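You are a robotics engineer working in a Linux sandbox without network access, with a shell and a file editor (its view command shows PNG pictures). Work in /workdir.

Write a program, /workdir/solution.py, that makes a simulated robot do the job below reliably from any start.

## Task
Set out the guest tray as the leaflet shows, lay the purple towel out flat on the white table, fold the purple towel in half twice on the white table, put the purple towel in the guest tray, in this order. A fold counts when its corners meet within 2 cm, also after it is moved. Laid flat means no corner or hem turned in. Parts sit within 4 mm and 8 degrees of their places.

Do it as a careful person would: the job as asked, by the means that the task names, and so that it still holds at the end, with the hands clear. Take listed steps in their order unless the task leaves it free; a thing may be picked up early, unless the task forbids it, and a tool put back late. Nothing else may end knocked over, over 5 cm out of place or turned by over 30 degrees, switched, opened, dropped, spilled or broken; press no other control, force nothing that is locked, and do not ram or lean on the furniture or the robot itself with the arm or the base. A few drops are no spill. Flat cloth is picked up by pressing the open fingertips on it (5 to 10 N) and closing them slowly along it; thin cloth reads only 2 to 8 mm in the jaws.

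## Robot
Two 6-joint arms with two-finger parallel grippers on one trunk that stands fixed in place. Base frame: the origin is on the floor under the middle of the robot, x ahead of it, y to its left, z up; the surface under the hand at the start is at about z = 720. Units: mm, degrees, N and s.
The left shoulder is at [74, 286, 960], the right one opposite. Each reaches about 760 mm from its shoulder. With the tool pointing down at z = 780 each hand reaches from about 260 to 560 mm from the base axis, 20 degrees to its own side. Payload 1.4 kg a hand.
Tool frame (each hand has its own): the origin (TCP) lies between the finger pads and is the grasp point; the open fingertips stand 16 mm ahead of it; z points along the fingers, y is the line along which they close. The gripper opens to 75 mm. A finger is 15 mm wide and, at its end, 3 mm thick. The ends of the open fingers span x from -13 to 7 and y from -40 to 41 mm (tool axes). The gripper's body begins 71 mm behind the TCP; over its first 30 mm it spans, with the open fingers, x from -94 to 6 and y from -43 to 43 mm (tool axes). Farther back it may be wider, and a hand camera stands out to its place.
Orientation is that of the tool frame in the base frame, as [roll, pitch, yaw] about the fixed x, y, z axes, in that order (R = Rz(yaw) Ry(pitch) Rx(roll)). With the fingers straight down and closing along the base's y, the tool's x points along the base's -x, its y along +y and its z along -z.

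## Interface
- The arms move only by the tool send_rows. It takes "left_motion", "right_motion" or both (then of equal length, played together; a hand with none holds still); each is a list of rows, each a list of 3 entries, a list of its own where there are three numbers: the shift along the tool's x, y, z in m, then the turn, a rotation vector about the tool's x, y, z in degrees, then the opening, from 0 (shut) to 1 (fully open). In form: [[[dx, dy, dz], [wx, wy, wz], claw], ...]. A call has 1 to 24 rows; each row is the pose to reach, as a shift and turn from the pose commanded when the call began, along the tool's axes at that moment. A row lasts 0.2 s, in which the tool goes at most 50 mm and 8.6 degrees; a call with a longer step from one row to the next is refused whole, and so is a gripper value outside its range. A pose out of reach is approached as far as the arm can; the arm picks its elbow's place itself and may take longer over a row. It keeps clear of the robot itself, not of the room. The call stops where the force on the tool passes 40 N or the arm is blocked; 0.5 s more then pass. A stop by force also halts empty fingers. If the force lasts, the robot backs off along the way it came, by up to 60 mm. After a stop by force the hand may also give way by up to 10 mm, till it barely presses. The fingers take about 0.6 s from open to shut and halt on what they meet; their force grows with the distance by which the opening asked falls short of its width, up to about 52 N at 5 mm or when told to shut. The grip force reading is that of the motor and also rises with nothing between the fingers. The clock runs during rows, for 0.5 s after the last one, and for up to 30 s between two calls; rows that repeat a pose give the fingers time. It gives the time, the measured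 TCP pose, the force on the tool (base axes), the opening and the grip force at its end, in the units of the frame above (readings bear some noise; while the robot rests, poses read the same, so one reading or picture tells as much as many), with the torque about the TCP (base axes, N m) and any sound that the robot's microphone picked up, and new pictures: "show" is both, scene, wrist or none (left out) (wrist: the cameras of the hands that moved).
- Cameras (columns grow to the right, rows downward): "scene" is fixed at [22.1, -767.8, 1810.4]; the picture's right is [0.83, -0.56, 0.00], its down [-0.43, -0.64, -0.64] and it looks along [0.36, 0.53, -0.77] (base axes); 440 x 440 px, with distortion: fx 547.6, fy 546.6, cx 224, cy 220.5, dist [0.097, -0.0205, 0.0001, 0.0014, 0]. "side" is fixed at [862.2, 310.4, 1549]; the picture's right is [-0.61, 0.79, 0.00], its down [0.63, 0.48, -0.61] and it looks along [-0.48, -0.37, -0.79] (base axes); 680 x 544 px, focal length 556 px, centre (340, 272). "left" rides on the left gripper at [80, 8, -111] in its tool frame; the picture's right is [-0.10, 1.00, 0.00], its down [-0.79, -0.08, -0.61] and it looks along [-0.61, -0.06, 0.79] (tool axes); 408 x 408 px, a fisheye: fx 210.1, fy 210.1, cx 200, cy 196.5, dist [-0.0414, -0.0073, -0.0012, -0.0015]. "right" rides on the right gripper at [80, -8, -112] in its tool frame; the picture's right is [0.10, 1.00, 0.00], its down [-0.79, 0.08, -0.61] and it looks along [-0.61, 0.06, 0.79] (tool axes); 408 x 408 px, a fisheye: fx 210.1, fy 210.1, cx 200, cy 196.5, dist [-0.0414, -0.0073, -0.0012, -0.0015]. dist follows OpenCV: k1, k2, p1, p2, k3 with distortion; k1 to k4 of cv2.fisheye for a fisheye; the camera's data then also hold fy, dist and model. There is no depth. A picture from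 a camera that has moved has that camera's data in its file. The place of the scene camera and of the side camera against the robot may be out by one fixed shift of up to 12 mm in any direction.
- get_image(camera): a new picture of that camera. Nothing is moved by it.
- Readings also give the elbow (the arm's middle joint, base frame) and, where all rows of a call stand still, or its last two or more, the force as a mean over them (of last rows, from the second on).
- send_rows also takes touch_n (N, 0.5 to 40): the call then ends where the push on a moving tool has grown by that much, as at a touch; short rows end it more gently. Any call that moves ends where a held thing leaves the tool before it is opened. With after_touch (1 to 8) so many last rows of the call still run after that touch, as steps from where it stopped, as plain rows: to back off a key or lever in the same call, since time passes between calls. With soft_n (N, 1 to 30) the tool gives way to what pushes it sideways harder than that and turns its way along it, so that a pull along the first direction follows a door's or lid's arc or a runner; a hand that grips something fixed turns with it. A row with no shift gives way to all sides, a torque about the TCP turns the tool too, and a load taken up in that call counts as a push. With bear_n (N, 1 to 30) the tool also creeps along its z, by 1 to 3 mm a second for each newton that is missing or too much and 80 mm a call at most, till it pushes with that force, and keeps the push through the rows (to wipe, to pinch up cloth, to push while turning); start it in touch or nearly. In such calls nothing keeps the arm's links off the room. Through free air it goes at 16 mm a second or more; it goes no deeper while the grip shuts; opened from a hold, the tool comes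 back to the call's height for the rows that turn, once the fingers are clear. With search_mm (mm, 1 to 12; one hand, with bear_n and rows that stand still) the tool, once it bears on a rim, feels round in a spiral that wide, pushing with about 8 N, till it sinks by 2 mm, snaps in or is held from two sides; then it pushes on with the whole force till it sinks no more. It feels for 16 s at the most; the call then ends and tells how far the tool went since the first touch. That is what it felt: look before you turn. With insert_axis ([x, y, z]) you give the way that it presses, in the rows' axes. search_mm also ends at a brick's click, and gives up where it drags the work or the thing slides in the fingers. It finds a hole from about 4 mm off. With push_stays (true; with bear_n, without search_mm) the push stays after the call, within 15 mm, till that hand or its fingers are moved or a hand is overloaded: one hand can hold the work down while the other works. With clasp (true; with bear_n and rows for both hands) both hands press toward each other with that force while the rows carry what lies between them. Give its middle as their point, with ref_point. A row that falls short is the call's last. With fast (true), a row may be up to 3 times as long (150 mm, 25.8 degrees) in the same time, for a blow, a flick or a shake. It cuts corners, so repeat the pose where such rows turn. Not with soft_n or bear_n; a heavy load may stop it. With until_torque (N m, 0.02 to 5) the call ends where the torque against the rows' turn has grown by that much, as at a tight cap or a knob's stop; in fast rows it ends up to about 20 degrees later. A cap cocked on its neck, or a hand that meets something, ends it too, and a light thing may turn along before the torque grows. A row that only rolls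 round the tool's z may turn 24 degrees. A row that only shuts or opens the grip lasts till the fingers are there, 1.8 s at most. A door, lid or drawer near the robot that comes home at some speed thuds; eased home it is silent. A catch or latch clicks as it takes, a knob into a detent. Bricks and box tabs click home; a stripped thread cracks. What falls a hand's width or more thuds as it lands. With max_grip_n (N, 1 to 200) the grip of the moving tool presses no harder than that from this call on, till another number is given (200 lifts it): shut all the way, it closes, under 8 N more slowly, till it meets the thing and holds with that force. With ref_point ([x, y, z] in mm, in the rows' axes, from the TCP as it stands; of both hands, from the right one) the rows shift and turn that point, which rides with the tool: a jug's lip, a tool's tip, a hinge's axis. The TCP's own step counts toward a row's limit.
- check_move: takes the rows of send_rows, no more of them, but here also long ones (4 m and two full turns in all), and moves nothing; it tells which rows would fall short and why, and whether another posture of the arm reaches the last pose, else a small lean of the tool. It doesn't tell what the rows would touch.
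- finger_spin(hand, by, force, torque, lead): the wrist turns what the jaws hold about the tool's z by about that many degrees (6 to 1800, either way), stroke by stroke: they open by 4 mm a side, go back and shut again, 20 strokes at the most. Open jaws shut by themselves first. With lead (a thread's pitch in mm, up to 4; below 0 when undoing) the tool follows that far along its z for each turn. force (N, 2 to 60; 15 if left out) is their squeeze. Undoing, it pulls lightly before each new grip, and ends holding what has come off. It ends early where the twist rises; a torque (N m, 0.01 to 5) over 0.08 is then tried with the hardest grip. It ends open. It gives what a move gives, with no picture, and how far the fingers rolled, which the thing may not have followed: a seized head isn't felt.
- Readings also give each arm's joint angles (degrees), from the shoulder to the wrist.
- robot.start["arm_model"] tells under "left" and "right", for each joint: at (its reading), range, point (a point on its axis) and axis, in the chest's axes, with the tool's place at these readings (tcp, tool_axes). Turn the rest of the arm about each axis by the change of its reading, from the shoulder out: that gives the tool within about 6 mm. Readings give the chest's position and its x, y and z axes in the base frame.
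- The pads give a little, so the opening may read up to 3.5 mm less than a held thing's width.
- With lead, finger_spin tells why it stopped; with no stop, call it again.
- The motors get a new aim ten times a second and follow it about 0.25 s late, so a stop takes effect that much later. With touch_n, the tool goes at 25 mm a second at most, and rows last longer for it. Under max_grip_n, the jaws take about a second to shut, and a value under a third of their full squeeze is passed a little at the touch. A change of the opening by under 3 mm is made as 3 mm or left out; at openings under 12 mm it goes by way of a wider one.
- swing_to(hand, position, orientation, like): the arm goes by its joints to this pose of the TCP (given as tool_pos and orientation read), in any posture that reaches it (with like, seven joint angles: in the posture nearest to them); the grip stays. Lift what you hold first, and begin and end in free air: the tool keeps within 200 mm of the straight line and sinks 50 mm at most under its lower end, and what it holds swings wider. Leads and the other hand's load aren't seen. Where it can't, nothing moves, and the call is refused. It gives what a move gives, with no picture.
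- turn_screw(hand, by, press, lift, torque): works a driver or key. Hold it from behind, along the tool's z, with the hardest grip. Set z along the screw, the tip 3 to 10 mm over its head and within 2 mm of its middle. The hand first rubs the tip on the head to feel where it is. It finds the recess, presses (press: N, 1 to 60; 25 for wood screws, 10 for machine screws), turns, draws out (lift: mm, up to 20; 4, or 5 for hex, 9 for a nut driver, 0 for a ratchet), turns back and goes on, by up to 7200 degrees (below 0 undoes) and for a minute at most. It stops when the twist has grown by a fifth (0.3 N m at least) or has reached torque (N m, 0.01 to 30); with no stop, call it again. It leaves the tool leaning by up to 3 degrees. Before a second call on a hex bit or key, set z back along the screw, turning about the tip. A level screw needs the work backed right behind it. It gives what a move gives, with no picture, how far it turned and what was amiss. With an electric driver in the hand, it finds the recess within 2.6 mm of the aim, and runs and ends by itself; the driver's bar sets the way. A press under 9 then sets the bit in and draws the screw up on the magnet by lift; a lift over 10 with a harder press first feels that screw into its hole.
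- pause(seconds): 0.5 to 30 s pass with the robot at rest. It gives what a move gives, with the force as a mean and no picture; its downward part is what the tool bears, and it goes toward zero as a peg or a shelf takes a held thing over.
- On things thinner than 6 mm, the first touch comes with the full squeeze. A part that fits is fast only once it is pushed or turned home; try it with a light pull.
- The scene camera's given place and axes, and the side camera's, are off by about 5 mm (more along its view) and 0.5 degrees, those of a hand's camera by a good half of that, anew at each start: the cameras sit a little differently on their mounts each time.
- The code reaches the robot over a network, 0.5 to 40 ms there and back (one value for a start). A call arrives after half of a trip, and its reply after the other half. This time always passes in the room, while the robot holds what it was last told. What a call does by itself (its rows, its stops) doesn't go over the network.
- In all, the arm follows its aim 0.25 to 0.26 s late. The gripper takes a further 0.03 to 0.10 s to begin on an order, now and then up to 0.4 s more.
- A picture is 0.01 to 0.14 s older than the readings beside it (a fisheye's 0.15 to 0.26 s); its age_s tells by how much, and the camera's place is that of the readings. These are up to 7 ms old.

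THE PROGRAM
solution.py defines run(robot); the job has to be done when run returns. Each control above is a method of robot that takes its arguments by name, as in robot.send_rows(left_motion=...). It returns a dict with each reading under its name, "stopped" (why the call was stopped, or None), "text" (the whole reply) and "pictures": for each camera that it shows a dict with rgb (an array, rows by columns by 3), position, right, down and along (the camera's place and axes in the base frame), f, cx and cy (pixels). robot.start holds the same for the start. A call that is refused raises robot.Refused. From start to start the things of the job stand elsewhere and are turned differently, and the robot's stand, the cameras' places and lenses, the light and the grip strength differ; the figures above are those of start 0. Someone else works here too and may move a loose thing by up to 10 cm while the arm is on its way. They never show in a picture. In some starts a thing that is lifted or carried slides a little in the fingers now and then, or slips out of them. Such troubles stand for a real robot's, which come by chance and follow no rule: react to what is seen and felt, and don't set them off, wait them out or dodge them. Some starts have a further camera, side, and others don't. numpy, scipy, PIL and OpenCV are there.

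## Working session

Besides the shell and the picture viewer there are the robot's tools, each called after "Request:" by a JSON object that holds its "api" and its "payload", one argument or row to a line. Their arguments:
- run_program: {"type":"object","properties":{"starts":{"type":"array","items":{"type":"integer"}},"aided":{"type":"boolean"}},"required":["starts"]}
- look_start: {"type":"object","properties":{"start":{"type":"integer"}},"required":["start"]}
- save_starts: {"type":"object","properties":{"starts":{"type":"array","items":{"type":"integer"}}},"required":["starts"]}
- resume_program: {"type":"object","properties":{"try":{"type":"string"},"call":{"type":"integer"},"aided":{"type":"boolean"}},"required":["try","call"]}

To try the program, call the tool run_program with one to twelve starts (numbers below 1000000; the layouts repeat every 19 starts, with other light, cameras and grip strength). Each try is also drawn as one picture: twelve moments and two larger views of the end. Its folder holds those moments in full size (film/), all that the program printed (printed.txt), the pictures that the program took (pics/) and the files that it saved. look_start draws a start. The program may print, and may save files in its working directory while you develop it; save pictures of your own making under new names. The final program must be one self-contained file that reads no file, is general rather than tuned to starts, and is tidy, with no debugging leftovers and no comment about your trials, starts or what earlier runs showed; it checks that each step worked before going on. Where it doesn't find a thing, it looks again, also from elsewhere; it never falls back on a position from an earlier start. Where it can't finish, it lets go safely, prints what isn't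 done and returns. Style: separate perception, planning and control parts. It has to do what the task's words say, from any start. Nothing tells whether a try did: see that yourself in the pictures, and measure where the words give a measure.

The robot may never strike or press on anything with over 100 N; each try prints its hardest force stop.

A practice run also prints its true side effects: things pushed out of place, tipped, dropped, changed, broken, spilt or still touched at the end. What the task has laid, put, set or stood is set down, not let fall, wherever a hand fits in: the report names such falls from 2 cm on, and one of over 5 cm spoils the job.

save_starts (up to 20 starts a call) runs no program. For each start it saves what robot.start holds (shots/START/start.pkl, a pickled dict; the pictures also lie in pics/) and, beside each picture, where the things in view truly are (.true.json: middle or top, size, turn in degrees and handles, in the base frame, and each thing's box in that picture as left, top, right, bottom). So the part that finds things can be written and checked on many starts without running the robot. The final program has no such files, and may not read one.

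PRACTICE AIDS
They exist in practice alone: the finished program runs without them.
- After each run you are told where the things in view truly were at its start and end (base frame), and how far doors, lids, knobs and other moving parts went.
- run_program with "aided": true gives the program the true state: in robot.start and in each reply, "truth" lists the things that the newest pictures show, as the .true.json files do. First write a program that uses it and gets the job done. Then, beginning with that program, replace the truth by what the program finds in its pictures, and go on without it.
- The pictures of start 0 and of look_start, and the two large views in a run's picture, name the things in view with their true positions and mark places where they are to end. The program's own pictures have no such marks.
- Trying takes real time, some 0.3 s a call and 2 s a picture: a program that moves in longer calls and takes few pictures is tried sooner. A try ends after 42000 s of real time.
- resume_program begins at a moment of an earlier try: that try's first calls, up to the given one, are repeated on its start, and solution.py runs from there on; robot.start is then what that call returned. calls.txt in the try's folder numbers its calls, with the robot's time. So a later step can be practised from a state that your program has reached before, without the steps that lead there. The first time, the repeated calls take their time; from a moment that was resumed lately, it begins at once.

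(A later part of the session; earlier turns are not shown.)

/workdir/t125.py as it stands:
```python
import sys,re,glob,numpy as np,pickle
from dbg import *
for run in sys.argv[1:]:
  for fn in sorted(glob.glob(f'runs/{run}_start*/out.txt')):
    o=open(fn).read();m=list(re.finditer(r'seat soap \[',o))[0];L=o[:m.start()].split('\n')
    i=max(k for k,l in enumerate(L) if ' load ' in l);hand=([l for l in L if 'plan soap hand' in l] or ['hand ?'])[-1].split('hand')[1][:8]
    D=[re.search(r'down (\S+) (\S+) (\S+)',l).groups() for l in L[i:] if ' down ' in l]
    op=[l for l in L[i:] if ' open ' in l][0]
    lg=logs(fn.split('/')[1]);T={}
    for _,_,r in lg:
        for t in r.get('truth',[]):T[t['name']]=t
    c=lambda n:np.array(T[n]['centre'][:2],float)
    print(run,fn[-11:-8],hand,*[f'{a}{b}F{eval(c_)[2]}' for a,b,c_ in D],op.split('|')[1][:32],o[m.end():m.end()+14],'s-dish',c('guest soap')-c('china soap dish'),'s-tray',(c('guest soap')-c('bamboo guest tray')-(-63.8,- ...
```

Request:
{"api": "run_program", "payload": {
  "starts": [210,211,212,214,215,217,218,220,221,222,223,226],
  "aided": true
}}

```text
start 210: the program ran to its end; ended at 679 s after 411 calls; force stops 0; side effects: none; picture: runs/052_start210/film.png
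truly, at the start (base frame, mm): small shampoo bottle middle [420.0, -409.0, 770.0], turned 45.0 degrees; small conditioner bottle middle [495.0, -301.0, 770.0], turned 177.0 degrees; small body wash bottle middle [480.0, -385.0, 770.0], turned -97.0 degrees; small lotion bottle middle [396.0, -299.0, 770.0], turned -4.0 degrees; china soap dish middle [325.0, -323.0, 736.0], turned -88.0 degrees; guest soap middle [240.0, -395.0, 739.0], turned -92.0 degrees; cotton pad jar middle [337.0, -403.0, 756.0], turned -90.0 degrees; wooden jar lid middle [228.0, -320.0, 737.0], turned -88.0 degrees; purple towel middle [547.0, 276.0, 733.0], its own corners [[581.0, 96.0, 727.0], [695.0, 342.0, 723.0], [482.0, 459.0, 725.0], [399.0, 215.0, 723.0]], 54% lying open; white table top [565.0, -260.0, 720.0], turned -90.0 degrees; guest tray top [355.0, -55.0, 734.0], turned -90.0 degrees; bamboo guest tray middle [355.0, -112.0, 741.0], turned -90.0 degrees; green work board middle [345.0, -190.0, 724.0], turned -90.0 degrees
truly, at the end (base frame, mm): small shampoo bottle middle [451.0, -173.0, 776.0], turned 167.0 degrees; small conditioner bottle middle [387.0, -174.0, 776.0], turned -91.0 degrees; small body wash bottle middle [323.0, -174.0, 776.0], turned 66.0 degrees; small lotion bottle middle [258.0, -173.0, 776.0], turned 160.0 degrees; china soap dish middle [291.0, -227.0, 742.0], turned -90.0 degrees; guest soap middle [293.0, -226.0, 750.0], turned -90.0 degrees; cotton pad jar middle [418.0, -226.0, 762.0], turned -146.0 degrees; wooden jar lid middle [418.0, -226.0, 792.0], turned -111.0 degrees; purple towel middle [359.0, -45.0, 747.0], its own corners [[441.0, 27.0, 759.0], [443.0, 31.0, 737.0], [437.0, 32.0, 742.0], [438.0, 37.0, 758.0]], 25% lying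 open; white table top [565.0, -260.0, 720.0], turned -90.0 degrees; guest tray top [355.0, -55.0, 734.0], turned -90.0 degrees; green work board middle [345.0, -190.0, 724.0], turned -90.0 degrees; bamboo guest tray middle [355.0, -112.0, 741.0], turned -90.0 degrees; guest tray leaflet middle [648.0, -135.0, 853.0], turned -89.0 degrees
The tray is set out, and the towel lies folded in it.

start 211: the program ran to its end; ended at 651 s after 394 calls; force stops 0; side effects: none; picture: runs/052_start211/film.png
truly, at the start (base frame, mm): small shampoo bottle middle [415.0, -435.0, 770.0], turned -83.0 degrees; small conditioner bottle middle [488.0, -356.0, 770.0], turned -94.0 degrees; small body wash bottle middle [480.0, -435.0, 770.0], turned -97.0 degrees; small lotion bottle middle [415.0, -365.0, 770.0], turned -97.0 degrees; china soap dish middle [325.0, -373.0, 736.0], turned -88.0 degrees; guest soap middle [240.0, -445.0, 739.0], turned -92.0 degrees; cotton pad jar middle [354.0, -460.0, 756.0], turned -68.0 degrees; wooden jar lid middle [228.0, -370.0, 737.0], turned -88.0 degrees; purple towel middle [569.0, 234.0, 733.0], its own corners [[618.0, 57.0, 727.0], [711.0, 312.0, 723.0], [489.0, 411.0, 725.0], [426.0, 160.0, 723.0]], 54% lying open; white table top [565.0, -310.0, 720.0], turned -90.0 degrees; guest tray top [355.0, -105.0, 734.0], turned -90.0 degrees; green work board middle [345.0, -240.0, 724.0], turned -90.0 degrees; bamboo guest tray middle [355.0, -162.0, 741.0], turned -90.0 degrees; guest tray leaflet middle [666.0, -341.0, 853.0], turned -91.0 degrees
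truly, at the end (base frame, mm): small shampoo bottle middle [451.0, -223.0, 776.0], turned 10.0 degrees; small conditioner bottle middle [387.0, -223.0, 776.0], turned -77.0 degrees; small body wash bottle middle [323.0, -223.0, 776.0], turned -39.0 degrees; small lotion bottle middle [259.0, -224.0, 776.0], turned 9.0 degrees; china soap dish middle [292.0, -275.0, 742.0], turned -90.0 degrees; guest soap middle [290.0, -276.0, 750.0], turned -90.0 degrees; cotton pad jar middle [418.0, -275.0, 762.0], turned -118.0 degrees; wooden jar lid middle [418.0, -275.0, 792.0], turned 150.0 degrees; purple towel middle [360.0, -90.0, 748.0], its own corners [[452.0, -18.0, 756.0], [456.0, -31.0, 737.0], [450.0, -26.0, 742.0], [448.0, -24.0, 748.0]], 25% lying open; white table top [565.0, -310.0, 720.0], turned -90.0 degrees; guest tray top [355.0, -105.0, 734.0], turned -90.0 degrees; green work board middle [345.0, -240.0, 724.0], turned -90.0 degrees; bamboo guest tray middle [355.0, -162.0, 741.0], turned -90.0 degrees; guest tray leaflet middle [666.0, -341.0, 853.0], turned -91.0 degrees
The tray is set out, and the towel lies folded in it.

start 212: the program ran to its end; ended at 652 s after 402 calls; force stops 0; side effects: none; picture: runs/052_start212/film.png
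truly, at the start (base frame, mm): small shampoo bottle middle [415.0, -535.0, 770.0], turned -83.0 degrees; small conditioner bottle middle [472.0, -473.0, 770.0], turned -117.0 degrees; small body wash bottle middle [494.0, -548.0, 770.0], turned 58.0 degrees; small lotion bottle middle [415.0, -465.0, 770.0], turned -97.0 degrees; china soap dish middle [325.0, -473.0, 736.0], turned -88.0 degrees; guest soap middle [240.0, -545.0, 739.0], turned -92.0 degrees; cotton pad jar middle [308.0, -548.0, 756.0], turned 90.0 degrees; wooden jar lid middle [228.0, -470.0, 737.0], turned -88.0 degrees; purple towel middle [564.0, 101.0, 733.0], its own corners [[630.0, -70.0, 727.0], [697.0, 193.0, 723.0], [466.0, 270.0, 725.0], [429.0, 14.0, 723.0]], 54% lying open; white table top [565.0, -410.0, 720.0], turned -90.0 degrees; guest tray top [355.0, -205.0, 734.0], turned -90.0 degrees; bamboo guest tray middle [355.0, -262.0, 741.0], turned -90.0 degrees; green work board middle [345.0, -340.0, 724.0], turned -90.0 degrees
truly, at the end (base frame, mm): small shampoo bottle middle [451.0, -323.0, 776.0], turned -85.0 degrees; small conditioner bottle middle [387.0, -322.0, 776.0], turned 170.0 degrees; small body wash bottle middle [323.0, -323.0, 776.0], turned -109.0 degrees; small lotion bottle middle [259.0, -323.0, 776.0], turned -75.0 degrees; china soap dish middle [293.0, -375.0, 742.0], turned -90.0 degrees; guest soap middle [294.0, -376.0, 750.0], turned -90.0 degrees; cotton pad jar middle [420.0, -376.0, 762.0], turned 44.0 degrees; wooden jar lid middle [419.0, -376.0, 792.0], turned -97.0 degrees; purple towel middle [366.0, -192.0, 747.0], its own corners [[457.0, -125.0, 762.0], [460.0, -125.0, 737.0], [455.0, -118.0, 740.0], [449.0, -112.0, 757.0]],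 25% lying open; white table top [565.0, -410.0, 720.0], turned -90.0 degrees; guest tray top [355.0, -205.0, 734.0], turned -90.0 degrees; green work board middle [345.0, -340.0, 724.0], turned -90.0 degrees; bamboo guest tray middle [355.0, -262.0, 741.0], turned -90.0 degrees; guest tray leaflet middle [680.0, -424.0, 853.0], turned -94.0 degrees
The tray is set out, and the towel lies folded in it.

start 214: the program ran to its end; ended at 634 s after 387 calls; force stops 0; side effects: none; picture: runs/052_start214/film.png
truly, at the start (base frame, mm): small shampoo bottle middle [412.0, -472.0, 770.0], turned -106.0 degrees; small conditioner bottle middle [480.0, -415.0, 770.0], turned -84.0 degrees; small body wash bottle middle [480.0, -485.0, 770.0], turned -97.0 degrees; small lotion bottle middle [415.0, -415.0, 770.0], turned -97.0 degrees; china soap dish middle [325.0, -423.0, 736.0], turned -88.0 degrees; guest soap middle [240.0, -495.0, 739.0], turned -92.0 degrees; cotton pad jar middle [337.0, -503.0, 756.0], turned -90.0 degrees; wooden jar lid middle [228.0, -420.0, 737.0], turned -88.0 degrees; purple towel middle [529.0, 171.0, 733.0], its own corners [[549.0, -11.0, 727.0], [681.0, 226.0, 723.0], [477.0, 359.0, 725.0], [376.0, 121.0, 723.0]], 54% lying open; white table top [565.0, -360.0, 720.0], turned -90.0 degrees; guest tray top [355.0, -155.0, 734.0], turned -90.0 degrees; bamboo guest tray middle [355.0, -212.0, 741.0], turned -90.0 degrees; green work board middle [345.0, -290.0, 724.0], turned -90.0 degrees
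truly, at the end (base frame, mm): small shampoo bottle middle [451.0, -273.0, 776.0], turned -57.0 degrees; small conditioner bottle middle [387.0, -273.0, 776.0], turned -56.0 degrees; small body wash bottle middle [323.0, -273.0, 776.0], turned -170.0 degrees; small lotion bottle middle [259.0, -272.0, 776.0], turned -75.0 degrees; china soap dish middle [292.0, -325.0, 742.0], turned -90.0 degrees; guest soap middle [292.0, -327.0, 750.0], turned -90.0 degrees; cotton pad jar middle [420.0, -325.0, 762.0], turned -128.0 degrees; wooden jar lid middle [420.0, -325.0, 792.0], turned 159.0 degrees; purple towel middle [361.0, -144.0, 748.0], its own corners [[453.0, -74.0, 766.0], [456.0, -96.0, 737.0], [452.0, -86.0, 742.0], [453.0, -79.0, 749.0]], 25% lying open; white table top [565.0, -360.0, 720.0], turned -90.0 degrees; guest tray top [355.0, -155.0, 734.0], turned -90.0 degrees; green work board middle [345.0, -290.0, 724.0], turned -90.0 degrees; bamboo guest tray middle [355.0, -212.0, 741.0], turned -90.0 degrees; guest tray leaflet middle [673.0, -268.0, 853.0], turned -99.0 degrees
The tray is set out, and the towel lies folded in it.

start 215: the program ran to its end; ended at 749 s after 439 calls; force stops 0; side effects: none; picture: runs/052_start215/film.png
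truly, at the start (base frame, mm): small shampoo bottle middle [419.0, -410.0, 770.0], turned 89.0 degrees; small conditioner bottle middle [480.0, -365.0, 770.0], turned -84.0 degrees; small body wash bottle middle [480.0, -435.0, 770.0], turned -97.0 degrees; small lotion bottle middle [415.0, -365.0, 770.0], turned -97.0 degrees; china soap dish middle [325.0, -373.0, 736.0], turned -88.0 degrees; guest soap middle [240.0, -445.0, 739.0], turned -92.0 degrees; cotton pad jar middle [352.0, -469.0, 756.0], turned -22.0 degrees; wooden jar lid middle [228.0, -370.0, 737.0], turned -88.0 degrees; purple towel middle [524.0, 222.0, 733.0], its own corners [[579.0, 47.0, 727.0], [663.0, 305.0, 723.0], [438.0, 396.0, 725.0], [384.0, 144.0, 723.0]], 54% lying open; white table top [565.0, -310.0, 720.0], turned -90.0 degrees; guest tray top [355.0, -105.0, 734.0], turned -90.0 degrees; green work board middle [345.0, -240.0, 724.0], turned -90.0 degrees; bamboo guest tray middle [355.0, -162.0, 741.0], turned -90.0 degrees; guest tray leaflet middle [678.0, -303.0, 853.0], turned -97.0 degrees
truly, at the end (base frame, mm): small shampoo bottle middle [451.0, -223.0, 776.0], turned -163.0 degrees; small conditioner bottle middle [388.0, -223.0, 776.0], turned -146.0 degrees; small body wash bottle middle [323.0, -224.0, 776.0], turned 57.0 degrees; small lotion bottle middle [258.0, -223.0, 776.0], turned -92.0 degrees; china soap dish middle [292.0, -276.0, 742.0], turned -90.0 degrees; guest soap middle [291.0, -274.0, 750.0], turned -90.0 degrees; cotton pad jar middle [419.0, -276.0, 762.0], turned -67.0 degrees; wooden jar lid middle [418.0, -276.0, 792.0], turned 138.0 degrees; purple towel middle [362.0, -99.0, 747.0], its own corners [[457.0, -40.0, 758.0], [461.0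, -45.0, 737.0], [454.0, -36.0, 742.0], [454.0, -29.0, 748.0]], 26% lying open; white table top [565.0, -310.0, 720.0], turned -90.0 degrees; guest tray top [355.0, -105.0, 734.0], turned -90.0 degrees; green work board middle [345.0, -240.0, 724.0], turned -90.0 degrees; bamboo guest tray middle [355.0, -162.0, 741.0], turned -90.0 degrees; guest tray leaflet middle [678.0, -303.0, 853.0], turned -97.0 degrees
Trying again: the soap dish doesn't sit in its place.
The tray is set out, and the towel lies folded in it.

start 217: the program ran to its end; ended at 745 s after 444 calls; force stops 0; side effects: none; picture: runs/052_start217/film.png
truly, at the start (base frame, mm): small shampoo bottle middle [415.0, -435.0, 770.0], turned -83.0 degrees; small conditioner bottle middle [480.0, -365.0, 770.0], turned -84.0 degrees; small body wash bottle middle [480.0, -435.0, 770.0], turned -97.0 degrees; small lotion bottle middle [415.0, -365.0, 770.0], turned -97.0 degrees; china soap dish middle [325.0, -373.0, 736.0], turned -88.0 degrees; guest soap middle [266.0, -464.0, 739.0], turned 86.0 degrees; cotton pad jar middle [337.0, -453.0, 756.0], turned -90.0 degrees; wooden jar lid middle [228.0, -370.0, 737.0], turned -88.0 degrees; purple towel middle [510.0, 218.0, 733.0], its own corners [[566.0, 43.0, 727.0], [649.0, 301.0, 723.0], [423.0, 392.0, 725.0], [370.0, 139.0, 723.0]], 54% lying open; white table top [565.0, -310.0, 720.0], turned -90.0 degrees; guest tray top [355.0, -105.0, 734.0], turned -90.0 degrees; bamboo guest tray middle [355.0, -162.0, 741.0], turned -90.0 degrees; green work board middle [345.0, -240.0, 724.0], turned -90.0 degrees
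truly, at the end (base frame, mm): small shampoo bottle middle [451.0, -224.0, 776.0], turned 51.0 degrees; small conditioner bottle middle [387.0, -224.0, 776.0], turned -144.0 degrees; small body wash bottle middle [323.0, -224.0, 776.0], turned 69.0 degrees; small lotion bottle middle [258.0, -223.0, 776.0], turned -86.0 degrees; china soap dish middle [417.0, -536.0, 728.0], turned 136.0 degrees; guest soap middle [291.0, -276.0, 745.0], turned -90.0 degrees; cotton pad jar middle [418.0, -276.0, 762.0], turned -149.0 degrees; wooden jar lid middle [417.0, -276.0, 792.0], turned 149.0 degrees; purple towel middle [363.0, -94.0, 747.0], its own corners [[463.0, -27.0, 758.0], [460.0, -39.0, 737.0], [457.0, -34.0, 741.0], [459.0, -30.0, 751.0]], 25% lying open; white table top [565.0, -310.0, 720.0], turned -90.0 degrees; guest tray top [355.0, -105.0, 734.0], turned -90.0 degrees; green work board middle [345.0, -240.0, 724.0], turned -90.0 degrees; bamboo guest tray middle [355.0, -162.0, 741.0], turned -90.0 degrees; guest tray leaflet middle [675.0, -307.0, 853.0], turned -103.0 degrees
Trying again: the jar isn't where it was.
The tray is set out, and the towel lies folded in it.

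start 218: the program ran to its end; ended at 678 s after 408 calls; force stops 0; side effects: none; picture: runs/052_start218/film.png
truly, at the start (base frame, mm): small shampoo bottle middle [515.0, -335.0, 770.0], turned -83.0 degrees; small conditioner bottle middle [580.0, -265.0, 770.0], turned -84.0 degrees; small body wash bottle middle [580.0, -335.0, 770.0], turned -97.0 degrees; small lotion bottle middle [515.0, -265.0, 770.0], turned -97.0 degrees; china soap dish middle [425.0, -273.0, 736.0], turned -88.0 degrees; guest soap middle [367.0, -366.0, 739.0], turned 102.0 degrees; cotton pad jar middle [437.0, -353.0, 756.0], turned -90.0 degrees; wooden jar lid middle [328.0, -270.0, 737.0], turned -88.0 degrees; purple towel middle [586.0, 359.0, 733.0], its own corners [[662.0, 192.0, 727.0], [714.0, 458.0, 723.0], [479.0, 522.0, 725.0], [456.0, 265.0, 723.0]], 54% lying open; white table top [665.0, -210.0, 720.0], turned -90.0 degrees; guest tray top [455.0, -5.0, 734.0], turned -90.0 degrees; bamboo guest tray middle [455.0, -62.0, 741.0], turned -90.0 degrees; green work board middle [445.0, -140.0, 724.0], turned -90.0 degrees
truly, at the end (base frame, mm): small shampoo bottle middle [550.0, -123.0, 776.0], turned -24.0 degrees; small conditioner bottle middle [487.0, -124.0, 776.0], turned 0.0 degrees; small body wash bottle middle [422.0, -124.0, 776.0], turned -30.0 degrees; small lotion bottle middle [358.0, -123.0, 776.0], turned -81.0 degrees; china soap dish middle [390.0, -175.0, 742.0], turned 90.0 degrees; guest soap middle [395.0, -175.0, 750.0], turned -90.0 degrees; cotton pad jar middle [518.0, -176.0, 762.0], turned 177.0 degrees; wooden jar lid middle [517.0, -176.0, 792.0], turned 168.0 degrees; purple towel middle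 [460.0, 1.0, 747.0], its own corners [[543.0, 77.0, 756.0], [539.0, 82.0, 737.0], [534.0, 82.0, 747.0], [542.0, 81.0, 751.0]], 25% lying open; white table top [665.0, -210.0, 720.0], turned -90.0 degrees; guest tray top [455.0, -5.0, 734.0], turned -90.0 degrees; green work board middle [445.0, -140.0, 724.0], turned -90.0 degrees; bamboo guest tray middle [455.0, -62.0, 741.0], turned -90.0 degrees; guest tray leaflet middle [742.0, -105.0, 853.0], turned -89.0 degrees
The tray is set out, and the towel lies folded in it.

start 220: the program ran to its end; ended at 677 s after 420 calls; force stops 0; side effects: none; picture: runs/052_start220/film.png
truly, at the start (base frame, mm): small shampoo bottle middle [427.0, -461.0, 770.0], turned 150.0 degrees; small conditioner bottle middle [480.0, -365.0, 770.0], turned -84.0 degrees; small body wash bottle middle [403.0, -410.0, 770.0], turned -3.0 degrees; small lotion bottle middle [415.0, -365.0, 770.0], turned -97.0 degrees; china soap dish middle [325.0, -373.0, 736.0], turned -88.0 degrees; guest soap middle [240.0, -445.0, 739.0], turned -92.0 degrees; cotton pad jar middle [337.0, -453.0, 756.0], turned -90.0 degrees; wooden jar lid middle [228.0, -370.0, 737.0], turned -88.0 degrees; purple towel middle [565.0, 237.0, 733.0], its own corners [[585.0, 55.0, 727.0], [717.0, 292.0, 723.0], [513.0, 424.0, 725.0], [412.0, 187.0, 723.0]], 54% lying open; white table top [565.0, -310.0, 720.0], turned -90.0 degrees; guest tray top [355.0, -105.0, 734.0], turned -90.0 degrees; bamboo guest tray middle [355.0, -162.0, 741.0], turned -90.0 degrees; green work board middle [345.0, -240.0, 724.0], turned -90.0 degrees
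truly, at the end (base frame, mm): small shampoo bottle middle [450.0, -223.0, 776.0], turned -89.0 degrees; small conditioner bottle middle [387.0, -224.0, 776.0], turned -30.0 degrees; small body wash bottle middle [323.0, -224.0, 776.0], turned 68.0 degrees; small lotion bottle middle [258.0, -223.0, 776.0], turned 4.0 degrees; china soap dish middle [291.0, -277.0, 742.0], turned -90.0 degrees; guest soap middle [292.0, -277.0, 750.0], turned -90.0 degrees; cotton pad jar middle [418.0, -276.0, 762.0], turned -140.0 degrees; wooden jar lid middle [419.0, -276.0, 792.0], turned -87.0 degrees; purple towel middle [364.0, -95.0, 748.0], its own corners [[445.0, -22.0, 754.0], [448.0, -26.0, 737.0], [445.0, -27.0, 743.0], [447.0, -27.0, 748.0]], 25% lying open; white table top [565.0, -310.0, 720.0], turned -90.0 degrees; guest tray top [355.0, -105.0, 734.0], turned -90.0 degrees; green work board middle [345.0, -240.0, 724.0], turned -90.0 degrees; bamboo guest tray middle [355.0, -162.0, 741.0], turned -90.0 degrees; guest tray leaflet middle [652.0, -405.0, 853.0], turned -95.0 degrees
Trying again: the soap dish doesn't sit in its place.
The tray is set out, and the towel lies folded in it.

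start 221: the program ran to its end; ended at 629 s after 392 calls; force stops 0; side effects: none; picture: runs/052_start221/film.png
truly, at the start (base frame, mm): small shampoo bottle middle [407.0, -429.0, 770.0], turned -24.0 degrees; small conditioner bottle middle [475.0, -351.0, 770.0], turned 54.0 degrees; small body wash bottle middle [480.0, -435.0, 770.0], turned -97.0 degrees; small lotion bottle middle [415.0, -365.0, 770.0], turned -97.0 degrees; china soap dish middle [325.0, -373.0, 736.0], turned -88.0 degrees; guest soap middle [240.0, -445.0, 739.0], turned -92.0 degrees; cotton pad jar middle [337.0, -453.0, 756.0], turned -90.0 degrees; wooden jar lid middle [228.0, -370.0, 737.0], turned -88.0 degrees; purple towel middle [529.0, 217.0, 733.0], its own corners [[585.0, 42.0, 727.0], [668.0, 300.0, 723.0], [442.0, 391.0, 725.0], [389.0, 138.0, 723.0]], 54% lying open; white table top [565.0, -310.0, 720.0], turned -90.0 degrees; guest tray top [355.0, -105.0, 734.0], turned -90.0 degrees; bamboo guest tray middle [355.0, -162.0, 741.0], turned -90.0 degrees; green work board middle [345.0, -240.0, 724.0], turned -90.0 degrees
truly, at the end (base frame, mm): small shampoo bottle middle [450.0, -223.0, 776.0], turned 154.0 degrees; small conditioner bottle middle [387.0, -222.0, 776.0], turned -11.0 degrees; small body wash bottle middle [323.0, -224.0, 776.0], turned 56.0 degrees; small lotion bottle middle [258.0, -223.0, 776.0], turned -91.0 degrees; china soap dish middle [291.0, -276.0, 742.0], turned -90.0 degrees; guest soap middle [291.0, -275.0, 750.0], turned -90.0 degrees; cotton pad jar middle [420.0, -275.0, 762.0], turned -143.0 degrees; wooden jar lid middle [420.0, -276.0, 792.0], turned 142.0 degrees; purple towel middle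 [359.0, -95.0, 747.0], its own corners [[455.0, -37.0, 756.0], [458.0, -37.0, 737.0], [452.0, -27.0, 741.0], [454.0, -27.0, 747.0]], 26% lying open; white table top [565.0, -310.0, 720.0], turned -90.0 degrees; guest tray top [355.0, -105.0, 734.0], turned -90.0 degrees; green work board middle [345.0, -240.0, 724.0], turned -90.0 degrees; bamboo guest tray middle [355.0, -162.0, 741.0], turned -90.0 degrees; guest tray leaflet middle [651.0, -344.0, 853.0], turned -91.0 degrees
The tray is set out, and the towel lies folded in it.

start 222: the program ran to its end; ended at 627 s after 393 calls; force stops 0; side effects: none; picture: runs/052_start222/film.png
truly, at the start (base frame, mm): small shampoo bottle middle [415.0, -435.0, 770.0], turned -83.0 degrees; small conditioner bottle middle [480.0, -365.0, 770.0], turned -84.0 degrees; small body wash bottle middle [486.0, -448.0, 770.0], turned 113.0 degrees; small lotion bottle middle [415.0, -365.0, 770.0], turned -97.0 degrees; china soap dish middle [325.0, -373.0, 736.0], turned -88.0 degrees; guest soap middle [240.0, -445.0, 739.0], turned -92.0 degrees; cotton pad jar middle [337.0, -453.0, 756.0], turned -90.0 degrees; wooden jar lid middle [228.0, -370.0, 737.0], turned -88.0 degrees; purple towel middle [470.0, 229.0, 733.0], its own corners [[501.0, 48.0, 727.0], [619.0, 293.0, 723.0], [407.0, 413.0, 725.0], [321.0, 170.0, 723.0]], 54% lying open; white table top [565.0, -310.0, 720.0], turned -90.0 degrees; guest tray top [355.0, -105.0, 734.0], turned -90.0 degrees; bamboo guest tray middle [355.0, -162.0, 741.0], turned -90.0 degrees; green work board middle [345.0, -240.0, 724.0], turned -90.0 degrees
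truly, at the end (base frame, mm): small shampoo bottle middle [450.0, -223.0, 776.0], turned -57.0 degrees; small conditioner bottle middle [386.0, -223.0, 776.0], turned -59.0 degrees; small body wash bottle middle [322.0, -223.0, 776.0], turned -161.0 degrees; small lotion bottle middle [258.0, -223.0, 776.0], turned -79.0 degrees; china soap dish middle [292.0, -275.0, 742.0], turned -90.0 degrees; guest soap middle [292.0, -276.0, 750.0], turned -89.0 degrees; cotton pad jar middle [420.0, -275.0, 762.0], turned -155.0 degrees; wooden jar lid middle [420.0, -275.0, 792.0], turned 139.0 degrees; purple towel middle [360.0, -94.0, 748.0], its own corners [[449.0, -20.0, 754.0], [443.0, -26.0, 737.0], [443.0, -34.0, 742.0], [448.0, -26.0, 747.0]], 25% lying open; white table top [565.0, -310.0, 720.0], turned -90.0 degrees; guest tray top [355.0, -105.0, 734.0], turned -90.0 degrees; green work board middle [345.0, -240.0, 724.0], turned -90.0 degrees; bamboo guest tray middle [355.0, -162.0, 741.0], turned -90.0 degrees; guest tray leaflet middle [685.0, -329.0, 853.0], turned -79.0 degrees
The tray is set out, and the towel lies folded in it.

start 223: the program ran to its end; ended at 625 s after 390 calls; force stops 0; side effects: none; picture: runs/052_start223/film.png
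truly, at the start (base frame, mm): small shampoo bottle middle [415.0, -435.0, 770.0], turned -83.0 degrees; small conditioner bottle middle [473.0, -402.0, 770.0], turned 173.0 degrees; small body wash bottle middle [472.0, -470.0, 770.0], turned -104.0 degrees; small lotion bottle middle [415.0, -365.0, 770.0], turned -97.0 degrees; china soap dish middle [325.0, -373.0, 736.0], turned -88.0 degrees; guest soap middle [258.0, -442.0, 739.0], turned 81.0 degrees; cotton pad jar middle [337.0, -453.0, 756.0], turned -90.0 degrees; wooden jar lid middle [228.0, -370.0, 737.0], turned -88.0 degrees; purple towel middle [519.0, 215.0, 733.0], its own corners [[580.0, 42.0, 727.0], [655.0, 303.0, 723.0], [426.0, 386.0, 725.0], [382.0, 131.0, 723.0]], 54% lying open; white table top [565.0, -310.0, 720.0], turned -90.0 degrees; guest tray top [355.0, -105.0, 734.0], turned -90.0 degrees; green work board middle [345.0, -240.0, 724.0], turned -90.0 degrees; bamboo guest tray middle [355.0, -162.0, 741.0], turned -90.0 degrees; guest tray leaflet middle [674.0, -218.0, 853.0], turned -103.0 degrees
truly, at the end (base frame, mm): small shampoo bottle middle [451.0, -224.0, 776.0], turned 44.0 degrees; small conditioner bottle middle [386.0, -223.0, 776.0], turned 175.0 degrees; small body wash bottle middle [322.0, -223.0, 776.0], turned -12.0 degrees; small lotion bottle middle [259.0, -224.0, 776.0], turned -80.0 degrees; china soap dish middle [291.0, -276.0, 742.0], turned -90.0 degrees; guest soap middle [292.0, -276.0, 750.0], turned 90.0 degrees; cotton pad jar middle [419.0, -275.0, 762.0], turned -144.0 degrees; wooden jar lid middle [418.0, -276.0, 792.0], turned 140.0 degrees; purple towel middle [363.0, -95.0, 749.0], its own corners [[444.0, -26.0, 764.0], [461.0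, -45.0, 737.0], [455.0, -32.0, 744.0], [455.0, -30.0, 752.0]], 24% lying open; white table top [565.0, -310.0, 720.0], turned -90.0 degrees; guest tray top [355.0, -105.0, 734.0], turned -90.0 degrees; green work board middle [345.0, -240.0, 724.0], turned -90.0 degrees; bamboo guest tray middle [355.0, -162.0, 741.0], turned -90.0 degrees; guest tray leaflet middle [674.0, -218.0, 853.0], turned -103.0 degrees
The tray is set out, and the towel lies folded in it.

start 226: the program ran to its end; ended at 661 s after 406 calls; force stops 0; side effects: none; picture: runs/052_start226/film.png
truly, at the start (base frame, mm): small shampoo bottle middle [415.0, -485.0, 770.0], turned -83.0 degrees; small conditioner bottle middle [480.0, -415.0, 770.0], turned -84.0 degrees; small body wash bottle middle [461.0, -468.0, 770.0], turned 93.0 degrees; small lotion bottle middle [415.0, -415.0, 770.0], turned -97.0 degrees; china soap dish middle [325.0, -423.0, 736.0], turned -88.0 degrees; guest soap middle [262.0, -506.0, 739.0], turned 169.0 degrees; cotton pad jar middle [337.0, -503.0, 756.0], turned -90.0 degrees; wooden jar lid middle [228.0, -420.0, 737.0], turned -88.0 degrees; purple towel middle [559.0, 180.0, 733.0], its own corners [[576.0, -3.0, 727.0], [712.0, 232.0, 723.0], [511.0, 368.0, 725.0], [406.0, 132.0, 723.0]], 54% lying open; white table top [565.0, -360.0, 720.0], turned -90.0 degrees; guest tray top [355.0, -155.0, 734.0], turned -90.0 degrees; bamboo guest tray middle [355.0, -212.0, 741.0], turned -90.0 degrees; green work board middle [345.0, -290.0, 724.0], turned -90.0 degrees
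truly, at the end (base frame, mm): small shampoo bottle middle [451.0, -274.0, 776.0], turned 35.0 degrees; small conditioner bottle middle [386.0, -274.0, 776.0], turned -145.0 degrees; small body wash bottle middle [322.0, -273.0, 776.0], turned -160.0 degrees; small lotion bottle middle [258.0, -273.0, 776.0], turned -79.0 degrees; china soap dish middle [291.0, -327.0, 742.0], turned -90.0 degrees; guest soap middle [291.0, -326.0, 750.0], turned 91.0 degrees; cotton pad jar middle [419.0, -326.0, 762.0], turned -136.0 degrees; wooden jar lid middle [419.0, -326.0, 792.0], turned 148.0 degrees; purple towel middle [363.0, -143.0, 748.0], its own corners [[449.0, -72.0, 754.0], [450.0, -69.0, 737.0], [453.0, -76.0, 742.0], [452.0, -78.0, 748.0]], 24% lying open; white table top [565.0, -360.0, 720.0], turned -90.0 degrees; guest tray top [355.0, -155.0, 734.0], turned -90.0 degrees; green work board middle [345.0, -290.0, 724.0], turned -90.0 degrees; bamboo guest tray middle [355.0, -212.0, 741.0], turned -90.0 degrees; guest tray leaflet middle [698.0, -356.0, 853.0], turned -74.0 degrees
The tray is set out, and the towel lies folded in it.
```

```bash
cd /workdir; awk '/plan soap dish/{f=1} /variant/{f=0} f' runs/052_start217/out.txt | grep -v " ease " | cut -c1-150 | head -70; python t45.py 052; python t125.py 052
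```

```text
#118 t=212 w=762 plan soap dish hand -88 0 26.0 to [281,-280,734] 0 0
#120 t=219 w=777   watch soap dish [-3,-16,0] | err [0,-1,0] seat [34,-97,-6] tilt 0
#122 t=221 w=783   watch soap dish [2,15,0] | err [0,0,0] seat [34,-97,-6] tilt 0
#126 t=227 w=800 shut 3.4 [-9,10,-6] | err [-2,0,0] seat [36,-97,-6] tilt 0
#130 t=232 w=821   load 110 139 [-1,-375,214] bias [-4,7,-2] | err [1,0,0] seat [3,-4,29] tilt 1
#132 t=234 w=829   load 86 121 [-4,-375,217] bias [-4,10,-1] | err [0,0,0] seat [0,-1,16] tilt 1
#134 t=237 w=842 down 3.0 [-6,2] [-1,-1,3]
#136 t=239 w=850 open 17.6 | err [1,1,3] seat [-1,0,0] tilt 0
#151 t=266 w=930 check 165 218 | err [0,0,0] seat [0,0,0] tilt 0
#151 t=266 w=930   seat soap dish [0,3,10] 2.6 0
#152 t=266 w=933 plan soap hand -95 24 69.0 to [281,-280,739] 0 0
#154 t=271 w=945   watch soap [-7,-7,0] | err [-1,-1,0] seat [-25,-188,-11] tilt 0
#156 t=273 w=952   watch soap [1,-7,0] | err [-1,-2,1] seat [-25,-188,-11] tilt 0
#162 t=280 w=968 shut 61.6 [-3,5,10] | err [-1,-2,0] seat [-25,-188,-11] tilt 0
#166 t=285 w=992   load 79 87 [-71,2,270] bias [-7,7,3] | err [0,0,-2] seat [-1,-1,41] tilt 1
#168 t=288 w=1001   load 80 88 [-55,3,246] bias [-2,2,5] | err [0,0,-1] seat [1,0,19] tilt 2
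#172 t=294 w=1023 down 2.1 [-9,-13] [0,1,0]
#173 t=295 w=1028 down 2.2 [-17,-14] [0,0,0]
#174 t=297 w=1033 down 0.5 [12,7] [0,-1,3]
#175 t=302 w=1057 open 64.6 | err [1,-1,2] seat [1,2,0] tilt 0
#179 t=309 w=1083 check 1 137 | err [-18,1,-112] seat [20,0,107] tilt 21
#180 t=309 w=1098 plan jar hand -34 0 72.0 to [409,-280,734] 0 0
#182 t=316 w=1109   lost jar 41 165
#182 t=316 w=1109 TROUBLE the jar isn't where it was
#188 t=330 w=1158   locate shampoo bottle as_before 33 [441,-226,734]
#188 t=330 w=1158   seat shampoo bottle [6,7,0] 0.0 -1
#188 t=330 w=1158   locate conditioner bottle as_before 55 [377,-227,734]
#188 t=330 w=1158   seat conditioner bottle [1,3,0] 0.0 -2
#188 t=330 w=1158   locate body wash bottle as_before 36 [312,-226,734]
#188 t=330 w=1158   seat body wash bottle [-9,12,0] 0.0 -1
#188 t=330 w=1158   locate lotion bottle as_before 25 [247,-225,734]
#188 t=330 w=1158   seat lotion bottle [-20,19,0] 0.0 0
#188 t=330 w=1158   locate soap as_before 12 None
#188 t=330 w=1161   locate soap standing 30 None
#188 t=330 w=1163   locate soap toppled 30 None
#188 t=330 w=1164   locate lid as_before 47 [216,-373,728]
#188 t=330 w=1164   locate jar as_before 41 [323,-455,728]
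#188 t=330 w=1164   locate jar standing 50 [323,-455,728]
#188 t=330 w=1169   locate jar toppled 60 [323,-455,728]
#190 t=344 w=1219   locate soap as_before 12 None
#190 t=344 w=1222   locate soap standing 30 None
#190 t=344 w=1225   locate soap toppled 30 None
#192 t=353 w=1255   locate soap as_before 12 None
#192 t=353 w=1258   locate soap standing 30 None
#192 t=353 w=1262   locate soap toppled 30 None
#193 t=353 w=1304 plan jar hand -16 0 72.0 to [409,-280,734] 0 1
#195 t=368 w=1317   watch jar [-4,-5,0] | err [-1,-2,0] seat [-85,-174,-6] tilt 0
#197 t=370 w=1322   watch jar [-1,6,0] | err [-1,-1,0] seat [-85,-174,-6] tilt 0
#202 t=378 w=1343 shut 46.0 [7,3,16] | err [-1,-1,0] seat [-85,-174,-6] tilt 0
#206 t=384 w=1367   load 85 166 [-21,1,406] bias [0,0,0] | err [1,0,-1] seat [2,-2,43] tilt 1
#208 t=386 w=1379   load 81 134 [-14,5,407] bias [13,7,-8] | err [0,-1,0] seat [-3,0,15] tilt 1
#213 t=394 w=1413 down 3.7 [-1,1] [0,0,1]
#214 t=396 w=1419 down 0.4 [-13,0] [0,0,3]
#215 t=397 w=1423 open 60.1 | err [1,0,0] seat [-1,1,0] tilt 0
#217 t=398 w=1430   seat jar [-6,15,9] 0.7 -58
#217 t=398 w=1430 check 107 164 | err [1,0,0] seat [-1,1,0] tilt 0
#217 t=398 w=1430   seat jar [-6,15,9] 0.7 -58
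   #218 t=398.5  ["right hand would fall short:row 7 (row 7: the arm would meet the robot's body; short by 12.0 mm an"]
#218 t=398 w=1441   reach t: row 7 (row 7: the arm would meet the robot's body; short by 12.0 mm and 0.0 degrees; no clear posture reaches the last po
#219 t=398 w=1444 plan lid hand 51 0 62.0 to [409,-280,784] 0 1
#222 t=409 w=1461   watch lid [19,-11,0] | err [1,-1,0] seat [-191,-94,-56] tilt 0
#224 t=411 w=1468   watch lid [-8,-7,0] | err [0,-1,0] seat [-191,-94,-56] tilt 0
   #228 t=415.3  ["right hand out of reach, approached as far as the arm can:row 1 (row 1: the arm would meet the robot's body; short by 4.0 mm and"]
#229 t=417 w=1485 shut 48.0 [6,2,-7] | err [0,-1,0] seat [-191,-94,-56] tilt 0
#234 t=427 w=1526   load 58 67 [-17,0,224] bias [0,0,0] | err [0,0,0] seat [1,-2,34] tilt 0
#236 t=429 w=1535   load 63 67 [-18,2,226] bias [0,0,0] | err [1,-1,-1] seat [-2,1,14] tilt 1
#241 t=437 w=1565 down -1.0 [-15,-4] [1,0,0]
#242 t=438 w=1572 down -1.2 [-15,-4] [0,0,3]
#243 t=439 w=1576 open 61.9 | err [0,-1,-1] seat [-2,0,0] tilt 0
#247 t=445 w=1596 check 115 163 | err [0,-1,-1] seat [-2,0,0] tilt 0
(u hemward, v outward, z) bottom to top
210 w3.9/5.7 1:[-3,-1,6|-5,9,12] w7.5/8.7 F[-3,4,5|-2,8,12|0,-7,23]=15 S[-5,2,4|-6,7,12|1,-8,24]=17 w12.0/11.4 E[-6,1,5|-5,6,21|-2,-4,22]=10
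211 w5.4/2.7 1:[0,-5,6|-1,20,12] w7.5/8.2 F[0,-1,6|-1,0,12|1,-1,22]=2 S[-2,0,6|-3,1,12|0,0,20]=3 w11.2/11.6 E[-6,5,5|-8,7,11|-4,13,19]=14
212 w4.0/8.0 1:[-1,-1,10|-3,14,15] w8.0/8.4 F[-2,2,5|-3,2,11|0,-16,22]=18 S[-2,3,5|-4,4,11|-1,-16,22]=20 w9.6/11.6 E[-5,7,3|-11,13,20|-3,0,25]=17
214 w3.8/2.9 1:[6,-10,5|6,20,12] w8.1/6.7 F[5,-4,6|3,0,12|2,0,22]=6 S[2,-5,6|1,1,11|1,2,22]=7 w11.3/8.7 E[-4,10,5|-3,17,12|-3,22,29]=22
215 w3.9/5.7 1:[0,-2,6|-1,12,15] w7.2/8.7 F[-3,2,5|-3,9,11|-3,-3,25]=12 S[-3,4,5|-3,10,11|-4,-1,25]=11 w12.0/9.0 E[-7,9,5|-7,16,11|-4,5,21]=17
217 w7.2/3.0 1:[3,-3,5|-1,17,13] w8.1/9.0 F[2,2,5|3,4,18|5,3,27]=6 S[2,1,5|2,4,18|4,3,27]=5 w11.8/10.0 E[-3,5,4|-1,9,14|3,12,21]=12
218 w7.1/7.1 1:[2,-4,6|3,14,12] w8.2/10.9 F[0,3,6|7,-8,16|8,-14,22]=19 S[-2,4,6|5,-6,15|9,-12,25]=19 w10.2/12.2 E[-5,0,10|3,-1,14|4,-5,19]=10
220 w7.2/3.0 1:[2,-5,6|-1,23,13] w6.6/8.7 F[1,-2,6|3,-8,12|4,-11,23]=12 S[0,0,6|1,-7,11|2,-9,23]=9 w13.2/12.0 E[-3,-1,6|-1,-1,11|-3,4,17]=5
221 w7.0/3.1 1:[3,1,5|-4,13,13] w7.5/8.8 F[2,4,5|3,2,12|2,-8,23]=12 S[1,6,5|0,5,11|-2,-7,22]=13 w12.1/8.4 E[-6,10,4|-4,10,10|-3,0,19]=12
222 w8.3/7.6 1:[4,-13,5|4,18,13] w7.7/8.1 F[3,-9,5|3,-4,12|0,-1,23]=9 S[1,-9,5|1,-2,12|-1,0,23]=9 w11.3/10.9 E[0,-8,5|5,0,10|6,6,17]=15
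223 w7.5/5.4 1:[4,-5,5|12,19,13] w7.2/7.8 F[2,2,5|6,-1,11|-5,0,25]=11 S[2,1,5|4,-2,11|-7,2,25]=12 w12.0/9.3 E[-6,13,7|-6,15,15|-17,19,27]=25
226 w5.7/6.9 1:[4,-14,6|-3,19,12] w7.2/8.4 F[3,-10,5|-2,-12,13|1,-16,26]=16 S[1,-10,5|-4,-11,12|0,-14,23]=14 w11.1/10.8 E[3,-7,5|2,-9,11|-1,-3,17]=9
052 210  -92 0 7 2.3[-30,-3]F0 2.4[-26,-7]F-1 0.4[-7,1]F6  err [0,0,1] seat [2,0,0] tilt 0 21,-16,-20] 1. s-dish [2. 1.] s-tray [1.8 0.2]
052 211  -91 0 7 2.1[-19,1]F3 2.2[-28,3]F2 0.6[-26,13]F9  err [0,1,1] seat [-1,0,0] tilt  -12,-11,-25] 0 s-dish [-2. -1.] s-tray [-1.2  0.2]
052 212  -91 24  2.9[-18,-1]F0 3.1[-8,-6]F-1 -0.7[-3,-4]F4  err [-1,0,0] seat [2,-1,0] tilt 23,-6,-6] 0.6  s-dish [ 1. -1.] s-tray [2.8 0.2]
052 214  -91 0 7 2.4[-32,5]F0 3.0[-26,0]F0 0.7[-17,-1]F6  err [0,0,1] seat [1,-1,0] tilt  6,-17,-21] 1.0 s-dish [ 0. -2.] s-tray [ 0.8 -0.8]
052 215  -91 8 6 1.9[-17,-1]F1 1.9[-36,3]F0 -1.2[-17,-4]F6  err [0,-2,-1] seat [0,2,0] tilt 0,1,-23] 1.5 0 s-dish [-1.  2.] s-tray [-0.2  2.2]
052 217  -95 24  -1.0[-15,-4]F0 -1.2[-15,-4]F3  err [0,-1,-1] seat [-2,0,0] til 1401,-1499,-11 s-dish [-126.  260.] s-tray [-0.2  0.2]
052 218  -79 24  1.0[-15,-6]F2 1.2[-13,-9]F1 0.3[12,0]F6  err [-1,0,-1] seat [4,1,0] tilt 23,24,-16] 0.1 s-dish [5. 0.] s-tray [3.8 1.2]
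052 220  -91 0 7 3.4[-21,-1]F0 2.5[-30,0]F0 -1.1[-1,-2]F5  err [1,0,-1] seat [1,-1,0] tilt 12,-26,-29] 0. s-dish [1. 0.] s-tray [ 0.8 -0.8]
052 221  -91 0 7 3.0[-14,4]F0 2.0[-29,7]F0 -0.4[-5,5]F6  err [0,-1,0] seat [0,1,0] tilt  3,-5,-27] 1.2  s-dish [0. 1.] s-tray [-0.2  1.2]
052 222  -91 0 7 2.0[-19,-2]F1 1.8[-29,-6]F1 -0.7[-5,-9]F5  err [0,-1,-1] seat [1,0,0] tilt 8,-15,-32] 1.8 s-dish [ 0. -1.] s-tray [0.8 0.2]
052 223  -99 0 7 3.2[-24,1]F1 3.3[-36,1]F1 -1.0[-11,-1]F3  err [0,0,-1] seat [1,0,0] tilt  14,-13,-22] 1. s-dish [1. 0.] s-tray [0.8 0.2]
052 226  -10 0 7 4.0[-14,5]F2 4.3[-18,-3]F-1 3.1[-13,-5]F7  err [0,0,4] seat [0,-1,0] tilt  4,-11,-14] 1.7 s-dish [0. 1.] s-tray [-0.2  0.2]
```

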